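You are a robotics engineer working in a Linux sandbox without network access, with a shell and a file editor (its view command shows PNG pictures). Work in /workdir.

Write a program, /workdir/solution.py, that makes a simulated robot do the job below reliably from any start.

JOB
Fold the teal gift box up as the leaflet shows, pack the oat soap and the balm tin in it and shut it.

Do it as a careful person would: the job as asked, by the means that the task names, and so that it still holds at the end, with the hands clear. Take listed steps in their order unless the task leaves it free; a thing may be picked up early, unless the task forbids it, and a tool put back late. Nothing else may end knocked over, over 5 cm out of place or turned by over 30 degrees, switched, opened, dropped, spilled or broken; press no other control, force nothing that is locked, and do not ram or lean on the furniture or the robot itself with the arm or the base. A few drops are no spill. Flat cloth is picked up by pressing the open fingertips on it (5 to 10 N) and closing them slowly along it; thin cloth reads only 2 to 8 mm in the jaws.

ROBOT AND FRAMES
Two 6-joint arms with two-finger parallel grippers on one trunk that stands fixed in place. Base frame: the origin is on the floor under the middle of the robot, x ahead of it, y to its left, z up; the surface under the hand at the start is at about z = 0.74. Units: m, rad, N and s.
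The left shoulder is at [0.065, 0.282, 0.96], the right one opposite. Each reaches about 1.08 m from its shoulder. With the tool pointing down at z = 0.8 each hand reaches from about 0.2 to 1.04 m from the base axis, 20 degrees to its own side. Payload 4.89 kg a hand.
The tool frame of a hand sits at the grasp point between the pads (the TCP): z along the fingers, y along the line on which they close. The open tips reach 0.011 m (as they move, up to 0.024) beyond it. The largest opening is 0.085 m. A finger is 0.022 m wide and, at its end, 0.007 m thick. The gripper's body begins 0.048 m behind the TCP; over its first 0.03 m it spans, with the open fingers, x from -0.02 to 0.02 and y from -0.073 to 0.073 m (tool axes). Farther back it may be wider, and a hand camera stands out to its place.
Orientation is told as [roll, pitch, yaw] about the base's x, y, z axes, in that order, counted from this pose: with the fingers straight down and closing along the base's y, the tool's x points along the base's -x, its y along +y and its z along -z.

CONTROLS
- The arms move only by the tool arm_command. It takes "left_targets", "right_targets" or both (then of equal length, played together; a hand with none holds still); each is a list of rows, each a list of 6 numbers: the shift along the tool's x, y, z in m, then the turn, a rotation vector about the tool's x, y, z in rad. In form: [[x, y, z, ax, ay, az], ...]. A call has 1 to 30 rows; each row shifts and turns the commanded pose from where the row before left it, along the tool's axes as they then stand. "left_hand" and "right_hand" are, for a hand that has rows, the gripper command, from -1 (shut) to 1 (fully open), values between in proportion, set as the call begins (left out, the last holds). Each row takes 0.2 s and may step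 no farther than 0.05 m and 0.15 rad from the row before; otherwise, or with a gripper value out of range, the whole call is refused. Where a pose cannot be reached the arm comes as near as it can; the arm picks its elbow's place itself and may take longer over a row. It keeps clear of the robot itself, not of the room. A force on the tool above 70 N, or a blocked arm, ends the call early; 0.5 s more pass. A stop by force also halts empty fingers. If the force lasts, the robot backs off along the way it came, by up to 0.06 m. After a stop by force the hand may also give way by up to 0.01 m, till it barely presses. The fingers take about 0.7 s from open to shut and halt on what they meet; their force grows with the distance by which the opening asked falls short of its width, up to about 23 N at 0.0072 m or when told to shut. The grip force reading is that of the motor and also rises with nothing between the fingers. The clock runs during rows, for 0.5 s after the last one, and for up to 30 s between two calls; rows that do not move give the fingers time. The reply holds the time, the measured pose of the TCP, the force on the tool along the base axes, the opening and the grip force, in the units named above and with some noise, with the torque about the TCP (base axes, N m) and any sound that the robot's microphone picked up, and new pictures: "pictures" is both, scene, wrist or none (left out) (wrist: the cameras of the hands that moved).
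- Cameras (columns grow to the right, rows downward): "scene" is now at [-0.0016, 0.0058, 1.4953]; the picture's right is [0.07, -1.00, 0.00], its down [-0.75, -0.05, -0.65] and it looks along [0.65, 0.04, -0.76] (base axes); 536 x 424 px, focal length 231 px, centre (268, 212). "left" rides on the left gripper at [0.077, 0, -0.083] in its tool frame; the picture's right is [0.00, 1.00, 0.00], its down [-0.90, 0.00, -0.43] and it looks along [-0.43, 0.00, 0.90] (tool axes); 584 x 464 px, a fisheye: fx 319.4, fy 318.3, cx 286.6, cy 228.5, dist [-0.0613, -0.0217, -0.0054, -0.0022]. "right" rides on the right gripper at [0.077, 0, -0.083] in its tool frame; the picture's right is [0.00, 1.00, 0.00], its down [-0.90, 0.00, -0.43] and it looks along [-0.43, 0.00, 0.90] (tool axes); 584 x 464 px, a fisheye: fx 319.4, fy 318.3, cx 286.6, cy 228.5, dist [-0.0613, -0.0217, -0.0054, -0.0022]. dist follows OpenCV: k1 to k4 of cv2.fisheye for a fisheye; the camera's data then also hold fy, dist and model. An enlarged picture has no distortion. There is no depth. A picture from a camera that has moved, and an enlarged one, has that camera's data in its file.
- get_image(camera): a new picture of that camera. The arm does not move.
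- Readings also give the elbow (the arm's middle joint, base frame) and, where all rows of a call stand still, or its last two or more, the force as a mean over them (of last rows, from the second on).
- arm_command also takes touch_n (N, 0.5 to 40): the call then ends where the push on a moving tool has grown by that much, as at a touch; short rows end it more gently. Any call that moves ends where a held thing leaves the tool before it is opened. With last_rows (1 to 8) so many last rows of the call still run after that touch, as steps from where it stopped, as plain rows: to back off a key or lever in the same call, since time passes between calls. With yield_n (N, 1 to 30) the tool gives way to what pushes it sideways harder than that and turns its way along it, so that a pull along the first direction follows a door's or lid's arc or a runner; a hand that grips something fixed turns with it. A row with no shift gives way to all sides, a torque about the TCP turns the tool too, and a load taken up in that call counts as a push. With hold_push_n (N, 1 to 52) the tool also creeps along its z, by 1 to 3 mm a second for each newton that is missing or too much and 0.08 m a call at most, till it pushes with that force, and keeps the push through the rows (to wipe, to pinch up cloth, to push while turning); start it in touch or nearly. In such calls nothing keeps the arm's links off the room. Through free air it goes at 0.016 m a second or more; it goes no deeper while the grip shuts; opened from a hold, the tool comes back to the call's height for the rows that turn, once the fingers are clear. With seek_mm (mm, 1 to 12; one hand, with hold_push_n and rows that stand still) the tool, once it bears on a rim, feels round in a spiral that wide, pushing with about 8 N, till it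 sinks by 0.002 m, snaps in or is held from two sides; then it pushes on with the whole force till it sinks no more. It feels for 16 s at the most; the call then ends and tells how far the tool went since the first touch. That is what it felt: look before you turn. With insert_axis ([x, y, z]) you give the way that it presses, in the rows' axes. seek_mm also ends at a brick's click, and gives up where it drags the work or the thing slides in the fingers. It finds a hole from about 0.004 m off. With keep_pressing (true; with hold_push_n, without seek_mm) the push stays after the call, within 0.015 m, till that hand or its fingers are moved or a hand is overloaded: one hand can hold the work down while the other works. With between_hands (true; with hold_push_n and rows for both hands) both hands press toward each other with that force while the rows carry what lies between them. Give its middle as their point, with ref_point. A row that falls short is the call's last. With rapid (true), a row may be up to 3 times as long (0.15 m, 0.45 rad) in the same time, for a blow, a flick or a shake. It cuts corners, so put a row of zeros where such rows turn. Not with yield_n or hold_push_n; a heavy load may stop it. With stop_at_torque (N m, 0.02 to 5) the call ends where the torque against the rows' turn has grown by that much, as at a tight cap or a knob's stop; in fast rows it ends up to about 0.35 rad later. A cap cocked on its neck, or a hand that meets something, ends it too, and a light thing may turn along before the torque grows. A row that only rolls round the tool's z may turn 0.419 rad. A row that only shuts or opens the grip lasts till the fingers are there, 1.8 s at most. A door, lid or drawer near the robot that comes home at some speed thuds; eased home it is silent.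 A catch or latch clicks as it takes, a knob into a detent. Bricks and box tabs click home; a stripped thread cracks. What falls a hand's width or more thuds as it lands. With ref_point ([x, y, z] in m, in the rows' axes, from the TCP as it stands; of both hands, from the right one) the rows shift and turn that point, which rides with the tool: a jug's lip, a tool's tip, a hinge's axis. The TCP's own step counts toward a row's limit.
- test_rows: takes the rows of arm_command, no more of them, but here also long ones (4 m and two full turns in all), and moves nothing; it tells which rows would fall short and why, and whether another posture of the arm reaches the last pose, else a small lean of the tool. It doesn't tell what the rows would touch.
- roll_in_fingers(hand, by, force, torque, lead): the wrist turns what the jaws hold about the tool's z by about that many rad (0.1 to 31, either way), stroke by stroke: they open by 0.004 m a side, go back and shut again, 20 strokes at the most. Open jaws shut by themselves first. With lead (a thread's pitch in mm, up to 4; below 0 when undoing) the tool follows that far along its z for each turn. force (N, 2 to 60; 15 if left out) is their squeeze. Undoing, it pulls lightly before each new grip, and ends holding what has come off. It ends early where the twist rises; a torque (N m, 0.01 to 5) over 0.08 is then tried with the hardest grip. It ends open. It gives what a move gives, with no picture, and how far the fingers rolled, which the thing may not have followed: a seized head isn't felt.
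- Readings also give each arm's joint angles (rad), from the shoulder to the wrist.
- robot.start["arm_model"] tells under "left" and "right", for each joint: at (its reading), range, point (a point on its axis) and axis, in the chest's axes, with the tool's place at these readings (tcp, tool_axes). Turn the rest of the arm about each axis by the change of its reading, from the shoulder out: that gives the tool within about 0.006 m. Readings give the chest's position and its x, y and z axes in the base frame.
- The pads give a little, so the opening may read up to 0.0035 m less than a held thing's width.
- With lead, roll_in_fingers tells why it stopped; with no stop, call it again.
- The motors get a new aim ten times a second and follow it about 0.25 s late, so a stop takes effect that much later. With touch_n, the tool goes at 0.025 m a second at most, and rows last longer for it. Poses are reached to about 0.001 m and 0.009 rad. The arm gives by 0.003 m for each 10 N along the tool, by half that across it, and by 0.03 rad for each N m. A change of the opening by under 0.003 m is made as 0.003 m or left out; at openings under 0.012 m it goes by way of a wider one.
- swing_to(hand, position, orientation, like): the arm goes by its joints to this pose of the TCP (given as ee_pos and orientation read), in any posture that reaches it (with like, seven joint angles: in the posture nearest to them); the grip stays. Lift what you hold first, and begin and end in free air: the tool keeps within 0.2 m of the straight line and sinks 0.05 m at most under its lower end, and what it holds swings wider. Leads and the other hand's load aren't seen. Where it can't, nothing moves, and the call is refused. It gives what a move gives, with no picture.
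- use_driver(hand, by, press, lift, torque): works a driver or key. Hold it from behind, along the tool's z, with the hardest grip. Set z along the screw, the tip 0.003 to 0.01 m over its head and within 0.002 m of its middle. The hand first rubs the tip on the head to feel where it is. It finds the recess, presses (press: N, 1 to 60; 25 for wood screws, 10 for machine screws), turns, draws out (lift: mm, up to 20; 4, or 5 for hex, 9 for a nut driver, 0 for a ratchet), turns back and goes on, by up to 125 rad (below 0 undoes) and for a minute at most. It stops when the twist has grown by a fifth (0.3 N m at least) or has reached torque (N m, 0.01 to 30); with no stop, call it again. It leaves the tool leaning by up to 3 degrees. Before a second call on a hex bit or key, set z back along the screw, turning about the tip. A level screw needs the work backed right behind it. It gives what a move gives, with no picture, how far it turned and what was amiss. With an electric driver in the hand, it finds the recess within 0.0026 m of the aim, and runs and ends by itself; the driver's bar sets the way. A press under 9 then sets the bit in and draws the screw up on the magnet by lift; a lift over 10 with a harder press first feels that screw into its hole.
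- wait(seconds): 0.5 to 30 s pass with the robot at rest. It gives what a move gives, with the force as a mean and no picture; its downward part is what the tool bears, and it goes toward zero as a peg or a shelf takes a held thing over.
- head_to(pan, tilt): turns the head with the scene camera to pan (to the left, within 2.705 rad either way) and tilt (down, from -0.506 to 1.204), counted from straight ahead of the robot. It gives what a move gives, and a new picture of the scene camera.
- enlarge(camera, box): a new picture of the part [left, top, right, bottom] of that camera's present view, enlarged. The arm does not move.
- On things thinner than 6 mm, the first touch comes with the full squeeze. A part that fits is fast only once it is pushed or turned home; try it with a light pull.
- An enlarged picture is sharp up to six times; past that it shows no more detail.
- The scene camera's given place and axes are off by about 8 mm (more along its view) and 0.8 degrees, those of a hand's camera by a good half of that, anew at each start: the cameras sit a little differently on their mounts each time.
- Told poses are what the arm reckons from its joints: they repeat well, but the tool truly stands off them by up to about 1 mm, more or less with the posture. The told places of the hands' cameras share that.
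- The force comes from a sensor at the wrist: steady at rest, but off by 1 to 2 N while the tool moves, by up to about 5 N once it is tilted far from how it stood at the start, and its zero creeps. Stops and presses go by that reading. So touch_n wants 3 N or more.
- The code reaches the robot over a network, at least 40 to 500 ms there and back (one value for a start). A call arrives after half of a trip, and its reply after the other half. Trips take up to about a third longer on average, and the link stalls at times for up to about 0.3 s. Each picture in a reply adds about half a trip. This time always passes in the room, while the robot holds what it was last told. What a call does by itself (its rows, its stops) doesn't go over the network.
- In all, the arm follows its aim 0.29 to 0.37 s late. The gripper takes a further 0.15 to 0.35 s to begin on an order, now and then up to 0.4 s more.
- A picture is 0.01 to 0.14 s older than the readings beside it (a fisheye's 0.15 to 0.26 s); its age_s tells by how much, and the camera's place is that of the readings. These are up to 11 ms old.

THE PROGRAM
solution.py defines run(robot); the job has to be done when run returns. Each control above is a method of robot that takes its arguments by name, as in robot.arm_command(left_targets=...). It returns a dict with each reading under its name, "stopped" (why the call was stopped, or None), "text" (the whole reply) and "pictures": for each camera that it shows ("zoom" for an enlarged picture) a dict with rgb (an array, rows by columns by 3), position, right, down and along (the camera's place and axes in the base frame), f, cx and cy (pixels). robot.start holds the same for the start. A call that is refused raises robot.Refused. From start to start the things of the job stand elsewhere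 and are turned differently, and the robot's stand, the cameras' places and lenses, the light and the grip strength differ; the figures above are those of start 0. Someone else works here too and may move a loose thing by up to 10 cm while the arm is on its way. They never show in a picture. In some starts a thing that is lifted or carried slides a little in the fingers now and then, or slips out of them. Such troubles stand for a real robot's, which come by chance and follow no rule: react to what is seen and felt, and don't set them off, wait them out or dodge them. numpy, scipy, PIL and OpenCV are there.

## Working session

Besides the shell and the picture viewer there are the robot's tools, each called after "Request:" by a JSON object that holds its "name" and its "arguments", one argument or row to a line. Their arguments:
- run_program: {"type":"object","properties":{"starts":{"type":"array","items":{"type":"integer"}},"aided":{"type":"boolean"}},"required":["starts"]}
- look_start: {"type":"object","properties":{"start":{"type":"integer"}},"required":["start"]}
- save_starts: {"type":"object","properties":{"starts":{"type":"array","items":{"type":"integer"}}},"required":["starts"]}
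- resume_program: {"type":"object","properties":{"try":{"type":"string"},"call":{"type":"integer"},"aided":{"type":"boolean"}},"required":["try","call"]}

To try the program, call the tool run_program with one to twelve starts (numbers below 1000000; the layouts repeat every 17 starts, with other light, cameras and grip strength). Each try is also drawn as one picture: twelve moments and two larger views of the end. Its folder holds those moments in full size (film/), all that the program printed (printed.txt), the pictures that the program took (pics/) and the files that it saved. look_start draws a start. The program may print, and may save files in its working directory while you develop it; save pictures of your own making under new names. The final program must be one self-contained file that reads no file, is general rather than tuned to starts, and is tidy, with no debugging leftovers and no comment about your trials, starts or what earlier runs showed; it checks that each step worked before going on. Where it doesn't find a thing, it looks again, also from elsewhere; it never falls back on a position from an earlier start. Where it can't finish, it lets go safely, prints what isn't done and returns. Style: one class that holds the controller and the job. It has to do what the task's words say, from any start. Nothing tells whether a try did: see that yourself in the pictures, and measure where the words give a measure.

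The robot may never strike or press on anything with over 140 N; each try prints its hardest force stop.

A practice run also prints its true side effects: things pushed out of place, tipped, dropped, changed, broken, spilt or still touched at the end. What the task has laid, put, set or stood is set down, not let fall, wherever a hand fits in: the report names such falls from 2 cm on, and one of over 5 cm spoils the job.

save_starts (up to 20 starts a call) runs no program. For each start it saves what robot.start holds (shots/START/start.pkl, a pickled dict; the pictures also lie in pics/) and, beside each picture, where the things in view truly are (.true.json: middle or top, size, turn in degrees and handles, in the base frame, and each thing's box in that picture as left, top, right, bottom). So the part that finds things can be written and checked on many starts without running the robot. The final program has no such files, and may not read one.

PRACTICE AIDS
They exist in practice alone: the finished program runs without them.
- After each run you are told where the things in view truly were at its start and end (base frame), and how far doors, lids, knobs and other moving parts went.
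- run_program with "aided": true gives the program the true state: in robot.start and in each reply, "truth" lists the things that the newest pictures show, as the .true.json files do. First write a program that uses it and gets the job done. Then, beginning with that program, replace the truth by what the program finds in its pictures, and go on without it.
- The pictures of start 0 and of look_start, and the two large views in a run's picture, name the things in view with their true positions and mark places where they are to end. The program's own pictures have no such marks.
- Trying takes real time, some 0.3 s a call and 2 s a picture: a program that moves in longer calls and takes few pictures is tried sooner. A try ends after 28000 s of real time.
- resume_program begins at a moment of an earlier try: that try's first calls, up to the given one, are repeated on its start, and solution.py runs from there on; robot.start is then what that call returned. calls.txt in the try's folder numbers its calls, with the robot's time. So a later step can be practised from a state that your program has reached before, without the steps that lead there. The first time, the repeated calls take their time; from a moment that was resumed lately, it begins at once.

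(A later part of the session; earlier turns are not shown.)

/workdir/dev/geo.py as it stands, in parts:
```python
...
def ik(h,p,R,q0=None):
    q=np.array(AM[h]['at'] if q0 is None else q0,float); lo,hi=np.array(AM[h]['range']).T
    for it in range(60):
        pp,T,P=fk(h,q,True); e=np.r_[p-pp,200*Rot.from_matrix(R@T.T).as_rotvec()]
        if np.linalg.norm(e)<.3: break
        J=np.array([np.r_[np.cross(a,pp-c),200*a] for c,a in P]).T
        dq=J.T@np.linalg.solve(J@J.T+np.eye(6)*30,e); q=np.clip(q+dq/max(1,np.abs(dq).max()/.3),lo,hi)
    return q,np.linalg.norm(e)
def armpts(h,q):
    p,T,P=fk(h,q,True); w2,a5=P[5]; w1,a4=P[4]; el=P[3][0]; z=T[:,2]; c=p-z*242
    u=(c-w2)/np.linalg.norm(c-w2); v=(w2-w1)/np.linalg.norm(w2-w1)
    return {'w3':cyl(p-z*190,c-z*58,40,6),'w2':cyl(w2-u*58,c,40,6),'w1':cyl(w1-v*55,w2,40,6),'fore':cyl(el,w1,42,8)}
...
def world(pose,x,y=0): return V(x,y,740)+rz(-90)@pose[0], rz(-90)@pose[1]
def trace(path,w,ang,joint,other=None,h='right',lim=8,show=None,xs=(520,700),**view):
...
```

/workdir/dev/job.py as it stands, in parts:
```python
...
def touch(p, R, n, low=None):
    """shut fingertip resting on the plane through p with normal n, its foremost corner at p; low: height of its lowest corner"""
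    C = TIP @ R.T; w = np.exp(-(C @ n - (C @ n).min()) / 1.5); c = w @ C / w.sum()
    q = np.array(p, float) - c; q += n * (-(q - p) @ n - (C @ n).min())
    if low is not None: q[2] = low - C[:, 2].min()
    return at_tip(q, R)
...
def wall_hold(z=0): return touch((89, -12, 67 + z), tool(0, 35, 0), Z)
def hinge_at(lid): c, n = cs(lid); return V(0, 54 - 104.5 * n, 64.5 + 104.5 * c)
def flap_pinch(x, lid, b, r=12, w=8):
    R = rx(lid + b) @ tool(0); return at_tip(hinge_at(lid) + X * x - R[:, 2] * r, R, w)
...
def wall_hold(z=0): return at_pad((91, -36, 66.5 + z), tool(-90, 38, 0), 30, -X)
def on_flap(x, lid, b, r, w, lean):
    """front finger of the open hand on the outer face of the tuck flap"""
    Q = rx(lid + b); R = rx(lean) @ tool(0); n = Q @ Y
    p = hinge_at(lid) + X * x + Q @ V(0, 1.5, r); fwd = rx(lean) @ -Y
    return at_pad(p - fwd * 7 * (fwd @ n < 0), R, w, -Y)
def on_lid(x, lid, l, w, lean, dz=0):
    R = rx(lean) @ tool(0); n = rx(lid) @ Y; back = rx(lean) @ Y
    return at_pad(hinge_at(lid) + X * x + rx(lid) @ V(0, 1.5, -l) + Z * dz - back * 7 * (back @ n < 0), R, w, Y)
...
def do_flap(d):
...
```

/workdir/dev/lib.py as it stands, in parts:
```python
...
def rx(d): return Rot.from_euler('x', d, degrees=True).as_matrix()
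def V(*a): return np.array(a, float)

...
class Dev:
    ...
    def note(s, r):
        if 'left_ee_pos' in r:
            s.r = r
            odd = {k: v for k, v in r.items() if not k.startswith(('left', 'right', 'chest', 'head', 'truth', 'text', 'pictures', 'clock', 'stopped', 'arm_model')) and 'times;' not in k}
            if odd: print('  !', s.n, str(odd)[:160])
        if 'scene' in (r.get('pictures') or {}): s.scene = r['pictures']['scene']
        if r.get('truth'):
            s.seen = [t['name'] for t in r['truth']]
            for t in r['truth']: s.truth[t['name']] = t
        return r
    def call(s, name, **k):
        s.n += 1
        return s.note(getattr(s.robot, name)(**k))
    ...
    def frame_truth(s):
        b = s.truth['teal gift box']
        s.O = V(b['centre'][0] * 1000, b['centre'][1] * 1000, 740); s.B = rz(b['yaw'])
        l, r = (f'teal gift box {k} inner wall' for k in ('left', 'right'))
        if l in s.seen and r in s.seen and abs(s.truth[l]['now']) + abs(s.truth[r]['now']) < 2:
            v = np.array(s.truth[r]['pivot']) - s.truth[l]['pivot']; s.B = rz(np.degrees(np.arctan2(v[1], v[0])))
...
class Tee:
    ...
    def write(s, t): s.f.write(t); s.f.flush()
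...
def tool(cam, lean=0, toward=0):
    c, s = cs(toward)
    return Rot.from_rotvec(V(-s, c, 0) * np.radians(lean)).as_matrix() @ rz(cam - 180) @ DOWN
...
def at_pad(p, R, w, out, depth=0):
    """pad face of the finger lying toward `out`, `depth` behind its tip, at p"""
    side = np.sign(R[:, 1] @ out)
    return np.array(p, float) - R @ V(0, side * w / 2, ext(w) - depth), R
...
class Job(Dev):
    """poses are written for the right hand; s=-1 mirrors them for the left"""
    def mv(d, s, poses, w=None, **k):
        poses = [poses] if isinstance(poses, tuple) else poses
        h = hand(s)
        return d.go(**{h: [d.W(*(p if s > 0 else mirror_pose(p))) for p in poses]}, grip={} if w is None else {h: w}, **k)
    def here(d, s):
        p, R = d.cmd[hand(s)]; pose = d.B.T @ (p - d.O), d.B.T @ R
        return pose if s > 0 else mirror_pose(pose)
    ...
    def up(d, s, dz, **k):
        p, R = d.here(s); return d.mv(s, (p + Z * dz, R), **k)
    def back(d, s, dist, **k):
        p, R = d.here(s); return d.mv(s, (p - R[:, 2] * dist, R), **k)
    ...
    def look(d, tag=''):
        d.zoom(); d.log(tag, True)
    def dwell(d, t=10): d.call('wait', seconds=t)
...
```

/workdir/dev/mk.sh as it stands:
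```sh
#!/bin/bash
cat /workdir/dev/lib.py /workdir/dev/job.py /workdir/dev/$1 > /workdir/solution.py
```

Request:
{"name": "resume_program", "arguments": {
  "try": "038_start13",
  "call": 189,
  "aided": true
}}

```text
start 13: the program ran to its end; ended at 546 s after 70 calls; force stops 0; side effects: none; picture: runs/039_start13/film.png
truly, at the start (base frame, m): teal gift box middle [0.625, -0.059, 0.741], turned -86.0 degrees; oat soap middle [0.769, 0.23, 0.749], turned -104.0 degrees; teal gift box inside top [0.629, -0.059, 0.743], turned -86.0 degrees; balm tin middle [0.658, -0.347, 0.749], turned -82.0 degrees; teal gift box left inner wall middle [0.61, 0.134, 0.741], turned to 0.0 degrees (shut 90.0, open 0.0); teal gift box right inner wall middle [0.64, -0.253, 0.741], turned to 0.0 degrees (shut 90.0, open 0.0); teal gift box left wall top middle [0.612, 0.1, 0.741], turned to 0.0 degrees (shut 90.0, open 0.0); teal gift box right wall top middle [0.637, -0.219, 0.741], turned to 0.0 degrees (shut 90.0, open 0.0); teal gift box left outer wall middle [0.615, 0.065, 0.741], turned to -0.0 degrees (shut 90.0, open 0.0); teal gift box left back ear middle [0.7, 0.061, 0.741], turned to 0.0 degrees (shut 90.0, open 0.0); teal gift box right outer wall middle [0.634, -0.184, 0.741], turned to -0.0 degrees (shut 90.0, open 0.0); teal gift box right front ear middle [0.55, -0.179, 0.741], turned to -0.0 degrees (shut 90.0, open 0.0); teal gift box left front ear middle [0.532, 0.048, 0.741], turned to -0.0 degrees (shut 90.0, open 0.0); teal gift box right back ear middle [0.717, -0.166, 0.741], turned to 0.0 degrees (shut 90.0, open 0.0); teal gift box left lid wing middle [0.786, 0.059, 0.741], turned to 0.0 degrees (shut 90.0, open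 0.0); teal gift box right lid wing middle [0.802, -0.151, 0.741], turned to 0.0 degrees (shut 90.0, open 0.0)
truly, at the end (base frame, m): teal gift box middle [0.572, -0.002, 0.741], turned -93.0 degrees; oat soap middle [0.588, 0.037, 0.752], turned 175.0 degrees; teal gift box inside top [0.576, -0.002, 0.743], turned -93.0 degrees; balm tin middle [0.579, -0.028, 0.752], turned -82.0 degrees; teal gift box right lid wing middle [0.599, -0.087, 0.857], turned to 85.5 degrees (shut 90.0, open 0.0); teal gift box right wall top middle [0.568, -0.092, 0.805], turned to 81.2 degrees (shut 90.0, open 0.0); teal gift box right outer wall middle [0.568, -0.095, 0.773], turned to 89.6 degrees (shut 90.0, open 0.0); teal gift box right inner wall middle [0.568, -0.088, 0.775], turned to 98.1 degrees (shut 90.0, open 0.0); teal gift box left lid wing middle [0.607, 0.078, 0.857], turned to 90.9 degrees (shut 90.0, open 0.0); teal gift box left wall top middle [0.577, 0.088, 0.805], turned to 81.1 degrees (shut 90.0, open 0.0); teal gift box lid middle [0.626, -0.004, 0.857], turned to 0.9 degrees (shut 90.0, open 0.0); teal gift box front wall middle [0.518, 0.001, 0.773], turned to 89.2 degrees (shut 90.0, open 0.0); teal gift box left front ear middle [0.546, 0.09, 0.772], turned to 89.5 degrees (shut 90.0, open 0.0); teal gift box tuck flap middle [0.626, -0.004, 0.937], turned to 0.0 degrees (shut 90.0, open 0.0); teal gift box left outer wall middle [0.577, 0.092, 0.773], turned to 89.6 degrees (shut 90.0, open 0.0); teal gift box left inner wall middle [0.577, 0.085, 0.775], turned to 98.2 degrees (shut 90.0, open 0.0)
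truly, parts that move: teal gift box left inner wall turns from 90 (shut) to 0 (open) degrees: 0 at the start, 0 to 109.8 on the way, 98.2 at the end; teal gift box right inner wall turns from 90 (shut) to 0 (open) degrees: 0 at the start, 0 to 102.8 on the way, 98.1 at the end; teal gift box left wall top turns from 90 (shut) to 0 (open) degrees: 0 at the start, 0 to 99.5 on the way, 81.1 at the end; teal gift box right wall top turns from 90 (shut) to 0 (open) degrees: 0 at the start, 0 to 81.2 on the way, 81.2 at the end; teal gift box left outer wall turns from 90 (shut) to 0 (open) degrees: -0 at the start, -0 to 90.4 on the way, 89.6 at the end; teal gift box left back ear turns from 90 (shut) to 0 (open) degrees: 0 at the start, -9.8 to 144.5 on the way, 89.5 at the end; teal gift box right outer wall turns from 90 (shut) to 0 (open) degrees: -0 at the start, -0 to 90 on the way, 89.6 at the end; teal gift box right front ear turns from 90 (shut) to 0 (open) degrees: -0 at the start, -0 to -0 on the way, -0 at the end
[6] gripped: L(-238,184,29) F(0,0,0) w46  
[8] lifted: L(-238,184,131) F(0,0,0) w46  
[11] down: L(-18,3,32) F(2,1,1) w46  BW=89 FW=89 LBE=90 LFE=90 LIW=98 LOW=90 LWT=81 lid=3 RIW=98 ROW=90 RWT=81 |(0,0,1) y-93 t0
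[14] pushed: L(-38,4,37) F(1,-0,-0) w52  BW=89 FW=89 LBE=90 LFE=90 LIW=98 LOW=90 LWT=81 lid=3 RIW=98 ROW=90 RWT=81 |(-1,-0,1) y-93 t0
[16] packed: L(-200,-56,151) F(2,1,-1) w52  LBE=90 LFE=90 LIW=98 LOW=90 LWT=81 lid=3 RIW=98 ROW=90 RWT=81 |(-1,-0,1) y-93 t0
oat soap (-41.6,10.8,265.0)
[21] gripped: R(339,99,28) F(0,0,0) w47  
[23] lifted: R(339,98,131) F(0,0,0) w47  
[26] down: R(23,2,33) F(1,-1,5) w47  BW=89 FW=89 LBE=90 LFE=90 LIW=98 LOW=90 LWT=81 lid=3 RIW=98 ROW=90 RWT=81 |(-1,-0,1) y-93 t0
[29] pushed: R(27,3,31) F(0,-1,1) w54  BW=89 FW=89 LBE=90 LFE=90 LIW=98 LOW=90 LWT=81 lid=3 RIW=98 ROW=90 RWT=81 |(-1,-0,1) y-93 t0
[31] packed: R(200,-56,150) F(-1,-1,1) w54  FW=89 LFE=90 LIW=98 LOW=90 LWT=81 lid=3 RIW=98 ROW=90 RWT=81 |(-1,-0,1) y-93 t0
balm tin (24.6,8.3,11.0)
[38] 40: R(137,36,129) F(2,1,2) w0  BW=91 FW=91 LBE=90 LFE=90 LIW=98 LOW=90 LWT=81 lid=8 RIW=98 RLW=24 ROW=90 RWT=81 |(-0,1,5) y-93 t3
[40] 100: R(99,5,130) F(2,1,2) w0  BW=91 FW=90 LBE=90 LFE=90 LIW=98 LOW=90 LWT=81 lid=5 RIW=98 RLW=99 ROW=90 RWT=81 |(-0,2,3) y-93 t2
[42] wing: R(58,18,130) F(1,-1,1) w0  FW=88 LBE=90 LFE=90 LIW=98 LOW=90 LWT=81 RIW=98 RLW=150 ROW=90 RWT=81 |(-0,2,2) y-92 t0
[46] rel: R(172,16,183) F(-1,-1,2) w0  BW=90 FW=88 LBE=90 LFE=90 LIW=98 LOW=90 LWT=81 RIW=98 RLW=89 RWT=81 |(-0,2,2) y-92 t0
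[57] 40: L(-136,37,130) F(3,5,1) w0  BW=91 FW=91 LBE=90 LFE=90 LIW=98 LLW=21 LOW=90 LWT=81 RIW=98 RLW=86 ROW=90 RWT=81 |(0,0,4) y-93 t3
[59] 100: L(-99,6,131) F(1,2,-1) w0  BW=91 FW=90 LBE=90 LFE=90 LIW=98 LLW=100 LOW=90 LWT=81 lid=5 RIW=98 ROW=90 RWT=81 |(0,0,3) y-93 t1
[61] wing: L(-58,18,132) F(1,-1,-1) w0  FW=88 LBE=90 LFE=90 LIW=98 LLW=153 LOW=90 LWT=81 RIW=98 ROW=90 RWT=81 |(-0,1,2) y-93 t0
[65] rel: L(-172,16,184) F(5,3,-0) w0  BW=90 FW=88 LFE=90 LIW=98 LLW=91 LOW=90 LWT=81 RIW=98 RLW=86 ROW=90 RWT=81 |(-0,1,2) y-93 t0
[70] wings: R(176,-54,148) F(-1,-0,2) w30  FW=89 LFE=90 LIW=98 LLW=91 LOW=90 LWT=81 RIW=98 RLW=86 ROW=90 RWT=81 |(-0,1,1) y-93 t0
```

```bash
cd /workdir/dev; cat > e25.py <<'E'
def run(robot):
    d = Job(robot); d.call('get_image',camera='scene'); d.frame_truth(); d.last=['right']
    d.angles = lambda a=d.angles: ' '.join(t for t in a().split() if t[1:3] not in ('FE','BE','IW','OW','WT'))
    do_flap(d)
E
./mk.sh e25.py
```

```text
(no output)
```

Request:
{"name": "resume_program", "arguments": {
  "try": "039_start13",
  "call": 259,
  "aided": true
}}

```text
start 13: the program ran to its end; ended at 599 s after 34 calls; force stops 0; side effects: gift box flap is still touched; picture: runs/040_start13/film.png
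truly, at the start (base frame, m): teal gift box middle [0.625, -0.059, 0.741], turned -86.0 degrees; oat soap middle [0.769, 0.23, 0.749], turned -104.0 degrees; teal gift box inside top [0.629, -0.059, 0.743], turned -86.0 degrees; balm tin middle [0.658, -0.347, 0.749], turned -82.0 degrees; teal gift box left inner wall middle [0.61, 0.134, 0.741], turned to 0.0 degrees (shut 90.0, open 0.0); teal gift box right inner wall middle [0.64, -0.253, 0.741], turned to 0.0 degrees (shut 90.0, open 0.0); teal gift box left wall top middle [0.612, 0.1, 0.741], turned to 0.0 degrees (shut 90.0, open 0.0); teal gift box right wall top middle [0.637, -0.219, 0.741], turned to 0.0 degrees (shut 90.0, open 0.0); teal gift box left outer wall middle [0.615, 0.065, 0.741], turned to -0.0 degrees (shut 90.0, open 0.0); teal gift box left back ear middle [0.7, 0.061, 0.741], turned to 0.0 degrees (shut 90.0, open 0.0); teal gift box right outer wall middle [0.634, -0.184, 0.741], turned to -0.0 degrees (shut 90.0, open 0.0); teal gift box right front ear middle [0.55, -0.179, 0.741], turned to -0.0 degrees (shut 90.0, open 0.0); teal gift box left front ear middle [0.532, 0.048, 0.741], turned to -0.0 degrees (shut 90.0, open 0.0); teal gift box right back ear middle [0.717, -0.166, 0.741], turned to 0.0 degrees (shut 90.0, open 0.0); teal gift box left lid wing middle [0.786, 0.059, 0.741], turned to 0.0 degrees (shut 90.0, open 0.0); teal gift box right lid wing middle [0.802, -0.151, 0.741], turned to 0.0 degrees (shut 90.0, open 0.0)
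truly, at the end (base frame, m): teal gift box middle [0.566, -0.002, 0.741], turned -92.0 degrees; oat soap middle [0.582, 0.037, 0.752], turned 175.0 degrees; teal gift box inside top [0.57, -0.002, 0.743], turned -92.0 degrees; balm tin middle [0.574, -0.028, 0.752], turned -81.0 degrees; teal gift box tuck flap middle [0.506, 0.0, 0.871], turned to 18.6 degrees (shut 90.0, open 0.0); teal gift box lid middle [0.576, -0.003, 0.834], turned to 54.5 degrees (shut 90.0, open 0.0); teal gift box left lid wing middle [0.566, 0.08, 0.815], turned to 90.8 degrees (shut 90.0, open 0.0); teal gift box right lid wing middle [0.559, -0.084, 0.815], turned to 89.0 degrees (shut 90.0, open 0.0); teal gift box front wall middle [0.512, 0.0, 0.773], turned to 89.5 degrees (shut 90.0, open 0.0); teal gift box left wall top middle [0.57, 0.088, 0.805], turned to 81.1 degrees (shut 90.0, open 0.0); teal gift box right wall top middle [0.563, -0.092, 0.805], turned to 81.2 degrees (shut 90.0, open 0.0); teal gift box back wall middle [0.62, -0.004, 0.773], turned to 91.2 degrees (shut 90.0, open 0.0); teal gift box left inner wall middle [0.57, 0.084, 0.775], turned to 98.2 degrees (shut 90.0, open 0.0); teal gift box right inner wall middle [0.563, -0.088, 0.775], turned to 98.1 degrees (shut 90.0, open 0.0); teal gift box right front ear middle [0.532, -0.091, 0.772], turned to 89.5 degrees (shut 90.0, open 0.0); teal gift box left outer wall middle [0.57, 0.091, 0.773], turned to 89.6 degrees (shut 90.0, open 0.0)
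truly, parts that move: teal gift box left inner wall turns from 90 (shut) to 0 (open) degrees: 0 at the start, 0 to 98.2 on the way, 98.2 at the end; teal gift box right inner wall turns from 90 (shut) to 0 (open) degrees: 0 at the start, 0 to 98.1 on the way, 98.1 at the end; teal gift box left wall top turns from 90 (shut) to 0 (open) degrees: 0 at the start, 0 to 81.1 on the way, 81.1 at the end; teal gift box right wall top turns from 90 (shut) to 0 (open) degrees: 0 at the start, 0 to 81.2 on the way, 81.2 at the end; teal gift box left outer wall turns from 90 (shut) to 0 (open) degrees: -0 at the start, -0 to 89.9 on the way, 89.6 at the end; teal gift box left back ear turns from 90 (shut) to 0 (open) degrees: 0 at the start, 0 to 0 on the way, 0 at the end; teal gift box right outer wall turns from 90 (shut) to 0 (open) degrees: -0 at the start, -0 to 89.6 on the way, 89.6 at the end; teal gift box right front ear turns from 90 (shut) to 0 (open) degrees: -0 at the start, -0 to 89.5 on the way, 89.5 at the end
[7] pinch: R(0,51,206) F(-1,0,2) w8  BW=90 FW=89 LLW=91 RLW=86 |(0,0,1) y-93 t0
[9] bent: R(0,18,190) F(-2,-1,5) w10  BW=90 FW=89 LLW=91 lid=6 RLW=86 TF=44 |(-0,1,1) y-93 t0
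[13] rel: R(1,-3,250) F(-1,0,1) w30  BW=90 FW=89 LLW=91 lid=4 RLW=86 TF=20 |(-0,1,1) y-93 t0
[18] 80: R(0,44,192) F(-0,1,4) w56  BW=91 LLW=91 lid=18 RLW=86 TF=24 |(-0,1,1) y-93 t0
[20] 35/105: R(0,-3,142) F(-1,-0,3) w56  BW=91 FW=89 LLW=91 lid=56 RLW=88 TF=21 |(-0,1,1) y-93 t0
[22] w48: R(1,-10,139) F(-0,2,2) w48  BW=91 FW=89 LLW=91 lid=60 RLW=88 TF=21 |(0,0,2) y-93 t0
[24] w42: R(-0,-25,121) F(-0,1,3) w42  BW=91 FW=89 LLW=91 lid=74 RLW=89 TF=20 |(0,0,1) y-93 t0
[26] entered: R(0,-35,102) F(-1,0,4) w42  BW=91 FW=89 LLW=91 lid=87 RLW=89 TF=20 |(0,0,1) y-93 t0
[28] 76: R(0,-27,109) F(-0,0,2) w42  BW=91 FW=89 LLW=91 lid=75 RLW=89 TF=20 |(0,0,1) y-93 t0
[30] down: R(0,-35,93) F(1,2,8) w42  BW=91 FW=89 LLW=91 lid=87 RLW=89 TF=19 |(0,-5,1) y-92 t0
[32] off: R(1,-37,150) F(-1,1,0) w42  BW=91 FW=90 LLW=91 lid=54 RLW=89 TF=19 |(0,-6,1) y-92 t0
[34] later: R(1,-37,150) F(-0,0,1) w42  BW=91 FW=90 LLW=91 lid=54 RLW=89 TF=19 |(0,-6,1) y-92 t0
```

```bash
cd /workdir/dev; cat >> job.py <<'E'
B_PATH = ((0, 40, 48, -5), (0, 60, 44, -5), (0, 80, 40, -5), (4, 94, 38, -5), (18, 100, 38, -5), (35, 105, 38, -2))
def crease_flap(d, top=82):
    d.mv(-1, [wall_hold(60), wall_hold(10)], w=30); d.mv(-1, wall_hold(-4), step=4)
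    p, R = flap_pinch(0, 1, 0, w=3)
    d.mv(1, [(p + V(150, -30, 80), R), (p + Z * 70, R)], w=40); d.mv(1, (p, R), step=20); d.mv(1, [(p, R)] * 5, w=0); d.look('pinch')
    P = lambda a: flap_pinch(0, 1 - 6 * a / top, a - 1 + 6 * a / top, w=3)
    d.mv(1, [P(a) for a in np.linspace(0, top, 12)[1:]]); d.look('bent'); d.dwell(6)
    d.mv(1, [flap_pinch(0, 0, b, w=3) for b in (72, 62, 54)]); d.mv(1, [d.here(1)] * 3, w=30); d.back(1, 60); d.look('rel')
    d.mv(-1, [wall_hold(30), wall_hold(90)]); p, R = d.here(-1); d.mv(-1, (p + X * 90, R))
def shut_lid(d):
    path = [on_flap(0, l, b, r, 56, lean) for l, b, r, lean in B_PATH]; p, R = path[0]
    d.mv(1, [(p + V(0, -20, 40), R), (p + V(0, 5, 20), R)], w=56)
    d.mv(1, path[:3], step=12); d.look('80'); d.mv(1, path[3:], step=12); d.look('35/105')
    d.mv(1, [on_flap(0, 38, 107, 38, 48, 2)] * 3, w=48); d.look('w48')
    d.mv(1, [on_flap(0, 43, 112, 38, 45, 9), on_flap(0, 48, 118, 38, 42, 17), on_flap(0, 52, 118, 38, 42, 21)], w=42); d.look('w42')
    d.mv(1, [on_flap(0, l, 118, 38, 42, l - 31) for l in (56, 60, 65)]); d.look('entered')
    d.mv(1, [on_lid(0, l, 38, 42, lean) for l, lean in ((66, 20), (68, 8), (71, -3), (76, -10))]); d.look('76')
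    d.mv(1, [on_lid(0, l, 38, 42, -10) for l in (83, 90)] + [on_lid(0, 90, 38, 42, -10, -3)], step=6); d.look('down')
    d.up(1, 60, step=15); d.look('off'); d.dwell(5); d.look('later')
E
sed -i 's/do_flap(d)/crease_flap(d); shut_lid(d)/' e25.py; ./mk.sh e25.py
```

```text
(no output)
```

Request:
{"name": "resume_program", "arguments": {
  "try": "039_start13",
  "call": 259,
  "aided": true
}}

```text
start 13: the program ran to its end; ended at 609 s after 35 calls; force stops 0; side effects: gift box lid is still touched; picture: runs/041_start13/film.png
truly, at the start (base frame, m): teal gift box middle [0.625, -0.059, 0.741], turned -86.0 degrees; oat soap middle [0.769, 0.23, 0.749], turned -104.0 degrees; teal gift box inside top [0.629, -0.059, 0.743], turned -86.0 degrees; balm tin middle [0.658, -0.347, 0.749], turned -82.0 degrees; teal gift box left inner wall middle [0.61, 0.134, 0.741], turned to 0.0 degrees (shut 90.0, open 0.0); teal gift box right inner wall middle [0.64, -0.253, 0.741], turned to 0.0 degrees (shut 90.0, open 0.0); teal gift box left wall top middle [0.612, 0.1, 0.741], turned to 0.0 degrees (shut 90.0, open 0.0); teal gift box right wall top middle [0.637, -0.219, 0.741], turned to 0.0 degrees (shut 90.0, open 0.0); teal gift box left outer wall middle [0.615, 0.065, 0.741], turned to -0.0 degrees (shut 90.0, open 0.0); teal gift box left back ear middle [0.7, 0.061, 0.741], turned to 0.0 degrees (shut 90.0, open 0.0); teal gift box right outer wall middle [0.634, -0.184, 0.741], turned to -0.0 degrees (shut 90.0, open 0.0); teal gift box right front ear middle [0.55, -0.179, 0.741], turned to -0.0 degrees (shut 90.0, open 0.0); teal gift box left front ear middle [0.532, 0.048, 0.741], turned to -0.0 degrees (shut 90.0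, open 0.0); teal gift box right back ear middle [0.717, -0.166, 0.741], turned to 0.0 degrees (shut 90.0, open 0.0); teal gift box left lid wing middle [0.786, 0.059, 0.741], turned to 0.0 degrees (shut 90.0, open 0.0); teal gift box right lid wing middle [0.802, -0.151, 0.741], turned to 0.0 degrees (shut 90.0, open 0.0)
truly, at the end (base frame, m): teal gift box middle [0.589, -0.003, 0.741], turned -94.0 degrees; oat soap middle [0.603, 0.037, 0.752], turned 173.0 degrees; teal gift box tuck flap middle [0.527, 0.001, 0.86], turned to 38.9 degrees (shut 90.0, open 0.0); teal gift box lid middle [0.598, -0.004, 0.834], turned to 55.1 degrees (shut 90.0, open 0.0); teal gift box front wall middle [0.535, 0.001, 0.773], turned to 90.1 degrees (shut 90.0, open 0.0); teal gift box left lid wing middle [0.591, 0.078, 0.814], turned to 90.8 degrees (shut 90.0, open 0.0); teal gift box right lid wing middle [0.579, -0.085, 0.814], turned to 89.0 degrees (shut 90.0, open 0.0); teal gift box left wall top middle [0.596, 0.087, 0.805], turned to 81.1 degrees (shut 90.0, open 0.0); teal gift box right wall top middle [0.582, -0.093, 0.805], turned to 81.2 degrees (shut 90.0, open 0.0); teal gift box left inner wall middle [0.595, 0.083, 0.775], turned to 98.1 degrees (shut 90.0, open 0.0); teal gift box right inner wall middle [0.582, -0.089, 0.775], turned to 98.1 degrees (shut 90.0, open 0.0); teal gift box back wall middle [0.642, -0.007, 0.773], turned to 91.2 degrees (shut 90.0, open 0.0); teal gift box left outer wall middle [0.596, 0.09, 0.773], turned to 89.6 degrees (shut 90.0, open 0.0); teal gift box right outer wall middle [0.582, -0.097, 0.773], turned to 89.6 degrees (shut 90.0, open 0.0)
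truly, parts that move: teal gift box left inner wall turns from 90 (shut) to 0 (open) degrees: 0 at the start, 0 to 98.2 on the way, 98.1 at the end; teal gift box right inner wall turns from 90 (shut) to 0 (open) degrees: 0 at the start, 0 to 98.1 on the way, 98.1 at the end; teal gift box left wall top turns from 90 (shut) to 0 (open) degrees: 0 at the start, 0 to 81.1 on the way, 81.1 at the end; teal gift box right wall top turns from 90 (shut) to 0 (open) degrees: 0 at the start, 0 to 81.2 on the way, 81.2 at the end; teal gift box left outer wall turns from 90 (shut) to 0 (open) degrees: -0 at the start, -0 to 89.8 on the way, 89.6 at the end; teal gift box left back ear turns from 90 (shut) to 0 (open) degrees: 0 at the start, 0 to 0 on the way, 0 at the end; teal gift box right outer wall turns from 90 (shut) to 0 (open) degrees: -0 at the start, -0 to 89.6 on the way, 89.6 at the end; teal gift box right front ear turns from 90 (shut) to 0 (open) degrees: -0 at the start, -0 to -0 on the way, -0 at the end
[7] pinch: R(-0,51,206) F(-0,0,1) w3  BW=90 FW=89 LLW=91 RLW=86 |(0,0,2) y-93 t0
[9] bent: R(0,26,175) F(-4,-1,2) w3  BW=88 FW=89 LLW=91 RLW=86 TF=83 |(-0,3,1) y-92 t0
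[14] rel: R(0,-24,226) F(-3,0,1) w30  BW=90 FW=89 LLW=91 lid=3 RLW=86 TF=48 |(-0,3,1) y-92 t0
[19] 80: R(-0,51,195) F(0,-0,4) w56  BW=90 FW=89 LLW=91 lid=6 RLW=86 TF=67 |(-0,2,1) y-92 t0
[21] 35/105: R(-0,-4,142) F(-0,-1,5) w56  BW=91 FW=89 LLW=91 lid=43 RLW=88 TF=86 |(-1,7,1) y-92 t0
[23] w48: R(-0,-11,140) F(-1,-0,4) w49  BW=91 FW=89 LLW=91 lid=48 RLW=88 TF=75 |(-1,14,1) y-92 t0
[25] w42: R(-0,-25,121) F(-0,0,3) w42  BW=91 FW=89 LLW=91 lid=63 RLW=88 TF=68 |(-1,25,1) y-93 t0
[27] entered: R(-0,-36,101) F(-1,0,3) w42  FW=89 LLW=91 lid=73 RLW=89 TF=66 |(-1,27,1) y-93 t0
[29] 76: R(-1,-27,109) F(-1,0,3) w42  BW=91 FW=89 LLW=91 lid=78 RLW=89 TF=50 |(-0,25,1) y-93 t0
[31] down: R(-0,-35,95) F(1,3,11) w43  BW=91 FW=90 LLW=91 lid=86 RLW=89 TF=38 |(0,18,1) y-94 t0
[33] off: R(-1,-37,150) F(-0,1,1) w42  BW=91 FW=90 LLW=91 lid=55 RLW=89 TF=39 |(0,17,1) y-94 t0
[35] later: R(-1,-37,150) F(-0,1,1) w42  BW=91 FW=90 LLW=91 lid=55 RLW=89 TF=39 |(0,17,1) y-94 t0
```

```bash
cd /workdir/dev; cat >> job.py <<'E'
def over_corner(x, lid, b, lean, w=44):
    n, e, m = rx(lid) @ Y, rx(lid + b) @ Z, rx(lid + b) @ Y; u = rx(lean) @ Y
    r = (1.5 - n @ (1.5 * m + w * u)) / (n @ e)
    return at_pad(hinge_at(lid) + X * x + 1.5 * m + r * e, rx(lean) @ tool(0), w, -Y)
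def backstop(gap=0): return touch((45, 55.5 + gap, 38), tool(-80, 58, 10), Y)
C_PATH = ((0, 100, -5), (10, 104, -5), (20, 107, -3), (30, 110, 2), (40, 114, 10), (50, 118, 19), (58, 118, 27), (65, 118, 34))
def shut_lid(d, x=-25):
    p, R = backstop(25); d.mv(-1, [(p + V(110, -20, 70), R), (p + V(90, 0, 20), R), (p, R)], w=0); d.mv(-1, backstop(0), step=8); d.look('stop')
    path = [on_flap(x, 0, b, r, 44, -5) for b, r in ((50, 46), (70, 42), (85, 41))] + [over_corner(x, *a) for a in C_PATH]; p, R = path[0]
    d.mv(1, [(p + V(0, -20, 40), R), (p + V(0, 0, 15), R)], w=44)
    d.mv(1, path[:4], step=12); d.look('0/100'); d.mv(1, path[4:7], step=12); d.look('30/110'); d.mv(1, path[7:9], step=12); d.look('50/118')
    d.mv(1, path[9:], step=12); d.look('entered')
    d.mv(1, [on_lid(x, l, 40, 44, lean) for l, lean in ((66, 20), (68, 8), (71, -3), (76, -10))]); d.look('76')
    d.mv(1, [on_lid(x, l, 40, 44, -10) for l in (83, 90)] + [on_lid(x, 90, 40, 44, -10, -3)], step=6); d.look('down')
    d.mv(-1, [backstop(25)]); d.back(-1, 100)
    d.up(1, 70, step=15); d.look('off'); d.dwell(10); d.look('later')
E
python3 - <<'E'
s=open('job.py').read()
s=s.replace("def crease_flap(d, top=82):","def crease_flap(d, top=96):").replace("for b in (72, 62, 54)])","for b in (88, 78, 70, 63)])").replace("np.linspace(0, top, 12)","np.linspace(0, top, 14)")
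open('job.py','w').write(s)
E
cat > t2.py <<'E'
from geo import *
exec(open('job.py').read())
M=mirror_pose
A={'BW':90,'FW':89,'RLW':90,'LLW':90}
for k in 'LR': A.update({k+'FE':90,k+'BE':90,k+'OW':90,k+'WT':81,k+'IW':98})
oh=(M(backstop()),0); trace([oh[0]],0,A,None,h='left',lim=12,xs=(515,705))
trace([flap_pinch(0,-5,101,w=3)],3,dict(A,TF=101,lid=-5),None,(M(wall_hold()),30),lim=12,xs=(515,705))
for l,b,lean in C_PATH:
    print(l,b,end=' '); trace([over_corner(-25,l,b,lean)],44,dict(A,lid=l,TF=b),None,oh,lim=5,xs=(515,705))
E
python3 t2.py; ./mk.sh e25.py
```

```text
0 None l.pad+:BW=1 l.pad+:lid=11 l.pad+:LBE=11 l.back+:BW=6 l.knuck+:BW=2 l.knuck+:lid=8 l.knuck+:LBE=4 l.knuck+:LOW=4 l.knuck+:LWT=8 l.knuck+:LIW=7 l.knuck+:LLW=10 l.coup+:BW=11 l.coup+:LBE=11 l.coup+:LOW=9 l.pad-:BW=-0 l.pad-:lid=7 l.pad-:LLW=11 l.back-:BW=4 l.back-:lid=8 l.back-:LLW=12 l.knuck-:BW=1 l.knuck-:lid=0 l.knuck-:LBE=4 l.knuck-:LOW=4 l.knuck-:LWT=7 l.knuck-:LIW=7 l.knuck-:LLW=3 l.coup-:lid=3 l.coup-:LLW=6  q7=-0.3
0 None r.pad+:lid=9 r.pad+:TF=-0 r.back+:TF=7 r.knuck+:TF=1 r.pad-:lid=11 r.pad-:TF=-0 r.back-:TF=7 r.knuck-:TF=1 l.pad-:FW=7 l.pad-:LFE=5 l.pad-:LOW=2 l.pad-:LWT=0 l.pad-:LIW=3 l.back-:LOW=12 l.back-:LWT=10 l.back-:LIW=11  q7=-1.7
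0 100 0 None r.pad+:TF=-0 r.pad-:lid=-0 r.pad-:TF=2 l.pad+:BW=1 l.knuck+:BW=2 l.knuck+:LBE=4 l.knuck+:LOW=4 l.pad-:BW=-0 l.back-:BW=4 l.knuck-:BW=1 l.knuck-:lid=0 l.knuck-:LBE=4 l.knuck-:LOW=4 l.knuck-:LLW=3 l.coup-:lid=3  q7=-1.1
10 104 0 None r.pad+:TF=0 r.pad-:lid=-0 l.pad+:BW=1 l.knuck+:BW=2 l.knuck+:LBE=4 l.knuck+:LOW=4 l.pad-:BW=-0 l.back-:BW=4 l.knuck-:BW=1 l.knuck-:lid=1 l.knuck-:LBE=4 l.knuck-:LOW=4 l.knuck-:LLW=4  q7=-1.0
20 107 0 None r.pad+:TF=0 r.pad-:lid=-0 l.pad+:BW=1 l.knuck+:BW=2 l.knuck+:LBE=4 l.knuck+:LOW=4 l.pad-:BW=-0 l.back-:BW=4 l.knuck-:BW=1 l.knuck-:lid=1 l.knuck-:LBE=4 l.knuck-:LOW=4 l.knuck-:LLW=4  q7=-1.0
30 110 0 None r.pad+:TF=-0 r.pad-:lid=-0 l.pad+:BW=1 l.knuck+:BW=2 l.knuck+:LBE=4 l.knuck+:LOW=4 l.pad-:BW=-0 l.back-:BW=4 l.knuck-:BW=1 l.knuck-:lid=1 l.knuck-:LBE=4 l.knuck-:LOW=4 l.knuck-:LLW=5  q7=-1.0
40 114 0 None r.pad+:TF=0 r.pad-:lid=-0 l.pad+:BW=1 l.knuck+:BW=2 l.knuck+:LBE=4 l.knuck+:LOW=4 l.pad-:BW=-0 l.back-:BW=4 l.knuck-:BW=1 l.knuck-:lid=1 l.knuck-:LBE=4 l.knuck-:LOW=4 l.knuck-:LLW=5  q7=-1.0
50 118 0 None r.pad+:TF=0 r.pad-:lid=-0 l.pad+:BW=1 l.knuck+:BW=2 l.knuck+:LBE=4 l.knuck+:LOW=4 l.pad-:BW=-0 l.back-:BW=4 l.knuck-:BW=1 l.knuck-:lid=1 l.knuck-:LBE=4 l.knuck-:LOW=4  q7=-0.9
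58 118 0 None r.pad+:TF=0 r.pad-:lid=-0 l.pad+:BW=1 l.knuck+:BW=2 l.knuck+:LBE=4 l.knuck+:LOW=4 l.pad-:BW=-0 l.back-:BW=4 l.knuck-:BW=1 l.knuck-:lid=1 l.knuck-:LBE=4 l.knuck-:LOW=4  q7=-0.9
65 118 0 None r.pad+:TF=0 r.back+:FW=3 r.pad-:lid=0 l.pad+:BW=1 l.knuck+:BW=2 l.knuck+:LBE=4 l.knuck+:LOW=4 l.pad-:BW=-0 l.back-:BW=4 l.knuck-:BW=1 l.knuck-:lid=1 l.knuck-:LBE=4 l.knuck-:LOW=4  q7=-0.9
```

Request:
{"name": "resume_program", "arguments": {
  "try": "039_start13",
  "call": 259,
  "aided": true
}}

```text
start 13: the program ran to its end; ended at 617 s after 38 calls; force stops 0; side effects: none; picture: runs/042_start13/film.png
truly, at the start (base frame, m): teal gift box middle [0.625, -0.059, 0.741], turned -86.0 degrees; oat soap middle [0.769, 0.23, 0.749], turned -104.0 degrees; teal gift box inside top [0.629, -0.059, 0.743], turned -86.0 degrees; balm tin middle [0.658, -0.347, 0.749], turned -82.0 degrees; teal gift box left inner wall middle [0.61, 0.134, 0.741], turned to 0.0 degrees (shut 90.0, open 0.0); teal gift box right inner wall middle [0.64, -0.253, 0.741], turned to 0.0 degrees (shut 90.0, open 0.0); teal gift box left wall top middle [0.612, 0.1, 0.741], turned to 0.0 degrees (shut 90.0, open 0.0); teal gift box right wall top middle [0.637, -0.219, 0.741], turned to 0.0 degrees (shut 90.0, open 0.0); teal gift box left outer wall middle [0.615, 0.065, 0.741], turned to -0.0 degrees (shut 90.0, open 0.0); teal gift box left back ear middle [0.7, 0.061, 0.741], turned to 0.0 degrees (shut 90.0, open 0.0); teal gift box right outer wall middle [0.634, -0.184, 0.741], turned to -0.0 degrees (shut 90.0, open 0.0); teal gift box right front ear middle [0.55, -0.179, 0.741], turned to -0.0 degrees (shut 90.0, open 0.0); teal gift box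 left front ear middle [0.532, 0.048, 0.741], turned to -0.0 degrees (shut 90.0, open 0.0); teal gift box right back ear middle [0.717, -0.166, 0.741], turned to 0.0 degrees (shut 90.0, open 0.0); teal gift box left lid wing middle [0.786, 0.059, 0.741], turned to 0.0 degrees (shut 90.0, open 0.0); teal gift box right lid wing middle [0.802, -0.151, 0.741], turned to 0.0 degrees (shut 90.0, open 0.0)
truly, at the end (base frame, m): teal gift box middle [0.569, -0.001, 0.741], turned -92.0 degrees; oat soap middle [0.585, 0.039, 0.752], turned 176.0 degrees; teal gift box lid middle [0.57, -0.001, 0.802], turned to 91.0 degrees (shut 90.0, open 0.0); teal gift box left wall top middle [0.572, 0.09, 0.805], turned to 81.3 degrees (shut 90.0, open 0.0); teal gift box tuck flap middle [0.518, 0.001, 0.772], turned to 88.6 degrees (shut 90.0, open 0.0); teal gift box front wall middle [0.515, 0.001, 0.773], turned to 89.2 degrees (shut 90.0, open 0.0); teal gift box left lid wing middle [0.573, 0.081, 0.779], turned to 90.8 degrees (shut 90.0, open 0.0); teal gift box left inner wall middle [0.572, 0.086, 0.775], turned to 98.0 degrees (shut 90.0, open 0.0); teal gift box left outer wall middle [0.572, 0.093, 0.773], turned to 89.6 degrees (shut 90.0, open 0.0); teal gift box right wall top middle [0.567, -0.091, 0.805], turned to 81.2 degrees (shut 90.0, open 0.0); teal gift box back wall middle [0.623, -0.002, 0.773], turned to 91.2 degrees (shut 90.0, open 0.0); teal gift box right lid wing middle [0.568, -0.083, 0.779], turned to 89.1 degrees (shut 90.0, open 0.0); teal gift box right inner wall middle [0.567, -0.087, 0.775], turned to 98.1 degrees (shut 90.0, open 0.0); teal gift box right outer wall middle [0.566, -0.094, 0.773], turned to 89.6 degrees (shut 90.0, open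 0.0); leaflet middle [1.011, 0.023, 0.873], turned -74.0 degrees
truly, parts that move: teal gift box left inner wall turns from 90 (shut) to 0 (open) degrees: 0 at the start, 0 to 98.2 on the way, 98 at the end; teal gift box right inner wall turns from 90 (shut) to 0 (open) degrees: 0 at the start, 0 to 98.1 on the way, 98.1 at the end; teal gift box left wall top turns from 90 (shut) to 0 (open) degrees: 0 at the start, 0 to 81.3 on the way, 81.3 at the end; teal gift box right wall top turns from 90 (shut) to 0 (open) degrees: 0 at the start, 0 to 81.2 on the way, 81.2 at the end; teal gift box left outer wall turns from 90 (shut) to 0 (open) degrees: -0 at the start, -0 to 90 on the way, 89.6 at the end; teal gift box left back ear turns from 90 (shut) to 0 (open) degrees: 0 at the start, 0 to 0 on the way, 0 at the end; teal gift box right outer wall turns from 90 (shut) to 0 (open) degrees: -0 at the start, -0 to 89.6 on the way, 89.6 at the end; teal gift box right front ear turns from 90 (shut) to 0 (open) degrees: -0 at the start, -0 to -0 on the way, -0 at the end
r': 1}
  ! 11 {'the right forearm leant on something, up to 8 N': '', 'hardest press of base, trunk or arm so far': '42 N', 'stops so far': 1}
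  ! 12 {'hardest press of base, trunk or arm so far': '42 N', 'stops so far': 1}
  ! 13 {'hardest press of base, trunk or arm so far': '42 N', 'stops so far': 1}
[14] rel: R(-0,-30,213) F(-3,1,1) w30  BW=90 FW=89 LLW=91 lid=3 RLW=86 TF=53 |(-1,6,1) y-93 t0
  ! 15 {'hardest press of base, trunk or arm so far': '42 N', 'stops so far': 1}
  ! 16 {'hardest press of base, trunk or arm so far': '42 N', 'stops so far': 1}
  ! 17 {'hardest press of base, trunk or arm so far': '42 N', 'stops so far': 1}
  ! 18 {'hardest press of base, trunk or arm so far': '42 N', 'stops so far': 1}
[19] stop: L(-66,73,51) F(5,5,1) w0  BW=90 FW=89 LLW=91 lid=3 RLW=86 TF=53 |(-0,3,1) y-92 t0
  ! 20 {'hardest press of base, trunk or arm so far': '42 N', 'stops so far': 1}
  ! 21 {'hardest press of base, trunk or arm so far': '42 N', 'stops so far': 1}
[22] 0/100: R(-25,37,184) F(1,-0,4) w45  BW=90 FW=89 LLW=91 lid=8 RLW=86 TF=91 |(-0,3,1) y-92 t0
  ! 23 {'hardest press of base, trunk or arm so far': '42 N', 'stops so far': 1}
[24] 30/110: R(-25,-3,150) F(-0,-1,6) w45  BW=91 FW=89 LLW=91 lid=34 RLW=87 TF=104 |(-1,4,1) y-92 t0
  ! 25 {'hardest press of base, trunk or arm so far': '42 N', 'stops so far': 1}
[26] 50/118: R(-26,-22,122) F(-1,-3,4) w45  BW=91 FW=89 LLW=91 lid=54 RLW=88 TF=112 |(-1,4,1) y-92 t0
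  ! 27 {'hardest press of base, trunk or arm so far': '42 N', 'stops so far': 1}
[28] entered: R(-25,-34,100) F(-2,-2,3) w45  BW=91 FW=89 LLW=91 lid=65 RLW=88 TF=112 |(-1,5,1) y-92 t0
  ! 29 {'hardest press of base, trunk or arm so far': '42 N', 'stops so far': 1}
[30] 76: R(-25,-25,108) F(0,0,4) w44  BW=91 FW=89 LLW=91 lid=74 RLW=89 TF=102 |(-1,3,1) y-92 t0
  ! 31 {'hardest press of base, trunk or arm so far': '42 N', 'stops so far': 1}
[32] down: R(-25,-33,90) F(0,0,4) w44  BW=91 FW=89 LLW=91 lid=91 RLW=89 TF=89 |(-1,-3,1) y-92 t0
  ! 33 {'hardest press of base, trunk or arm so far': '42 N', 'stops so far': 1}
  ! 34 {'hardest press of base, trunk or arm so far': '42 N', 'stops so far': 1}
  ! 35 {'hardest press of base, trunk or arm so far': '42 N', 'stops so far': 1}
[36] off: R(-25,-34,160) F(0,1,0) w44  BW=91 FW=89 LLW=91 lid=91 RLW=89 TF=89 |(-1,-3,1) y-92 t0
  ! 37 {'hardest press of base, trunk or arm so far': '42 N', 'stops so far': 1}
[38] later: R(-25,-34,160) F(0,1,0) w44  BW=91 FW=89 LLW=91 lid=91 RLW=89 TF=89 |(-1,-3,1) y-92 t0
```

```bash
cd /workdir/dev
head -8 ../runs/042_start13/printed.txt | cut -c1-420; sed -i "s/'stopped', 'arm_model'))/'stopped', 'arm_model', 'hardest', 'stops so'))/" lib.py
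cat > t2.py <<'E'
from geo import *
exec(open('job.py').read())
for x,y in ((515,0),(570,0),(690,0),(570,-100),(570,100)):
    q=None; out=[]
    for a in (0,20,40,60,70,80,88,96):
        q,e=ik('right',*world(flap_pinch(0,-5,a+5,w=3),x,y),q); A=armpts('right',q)
        if a>=60: out.append(f"{a}: "+' '.join(f"{k}:z{v[:,2].min()-740:.0f}@x{v[v[:,2].argmin(),0]:.0f}" for k,v in A.items() if k in('w1','fore'))+f' q5={q[5]:.1f}')
    print(x,y,' | '.join(out))
E
python3 t2.py; ls ../runs/042_start13/pics | tr '\n' ' ' | cut -c1-400
```

```text
[7] pinch: R(-0,51,206) F(-1,1,1) w3  BW=90 FW=89 LLW=91 RLW=86 |(0,0,2) y-93 t0
  ! 8 {'the right forearm leant on something, up to 68 N': '', 'hardest press of base, trunk or arm so far': '42 N', 'stops so far': 1}
[9] bent: R(1,23,170) F(-5,-1,0) w3 stopped in row 13 (right hand): the arm was bl BW=88 FW=89 LLW=91 RLW=86 TF=92 |(1,7,2) y-92 t1
  ! 10 {'the right forearm leant on something, up to 7 N': '', 'hardest press of base, trunk or arm so far': '42 N', 'stops so far': 1}
  ! 11 {'the right forearm leant on something, up to 8 N': '', 'hardest press of base, trunk or arm so far': '42 N', 'stops so far': 1}
  ! 12 {'hardest press of base, trunk or arm so far': '42 N', 'stops so far': 1}
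  ! 13 {'hardest press of base, trunk or arm so far': '42 N', 'stops so far': 1}
[14] rel: R(-0,-30,213) F(-3,1,1) w30  BW=90 FW=89 LLW=91 lid=3 RLW=86 TF=53 |(-1,6,1) y-93 t0
515 0 60: w1:z188@x293 fore:z208@x349 q5=2.2 | 70: w1:z134@x286 fore:z158@x343 q5=2.3 | 80: w1:z80@x289 fore:z107@x348 q5=2.3 | 88: w1:z38@x298 fore:z67@x358 q5=2.3 | 96: w1:z1@x314 fore:z29@x373 q5=2.3
570 0 60: w1:z187@x343 fore:z205@x391 q5=2.1 | 70: w1:z133@x336 fore:z155@x391 q5=2.2 | 80: w1:z80@x344 fore:z104@x395 q5=2.2 | 88: w1:z38@x354 fore:z64@x405 q5=2.3 | 96: w1:z0@x369 fore:z27@x415 q5=2.3
690 0 60: w1:z185@x463 fore:z198@x500 q5=2.0 | 70: w1:z132@x457 fore:z148@x494 q5=2.1 | 80: w1:z79@x460 fore:z97@x498 q5=2.1 | 88: w1:z38@x470 fore:z57@x508 q5=2.1 | 96: w1:z0@x485 fore:z19@x523 q5=2.1
570 -100 60: w1:z184@x343 fore:z206@x368 q5=2.0 | 70: w1:z131@x337 fore:z159@x364 q5=2.0 | 80: w1:z79@x341 fore:z110@x369 q5=2.1 | 88: w1:z38@x350 fore:z72@x380 q5=2.1 | 96: w1:z0@x366 fore:z34@x391 q5=2.1
570 100 60: w1:z190@x349 fore:z203@x414 q5=2.2 | 70: w1:z135@x341 fore:z151@x407 q5=2.3 | 80: w1:z80@x344 fore:z98@x410 q5=2.4 | 88: w1:z38@x353 fore:z57@x420 q5=2.4 | 96: w1:z1@x368 fore:z19@x435 q5=2.4
313_zoom.json 313_zoom.png 314_scene.json 314_scene.png 320_zoom.json 320_zoom.png 322_zoom.json 322_zoom.png 327_zoom.json 327_zoom.png 333_zoom.json 333_zoom.png 336_zoom.json 336_zoom.png 338_zoom.json 338_zoom.png 340_zoom.json 340_zoom.png 342_zoom.json 342_zoom.png 344_zoom.json 344_zoom.png 346_zoom.json 346_zoom.png 350_zoom.json 350_zoom.png 353_zoom.json 353_zoom.png 
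```

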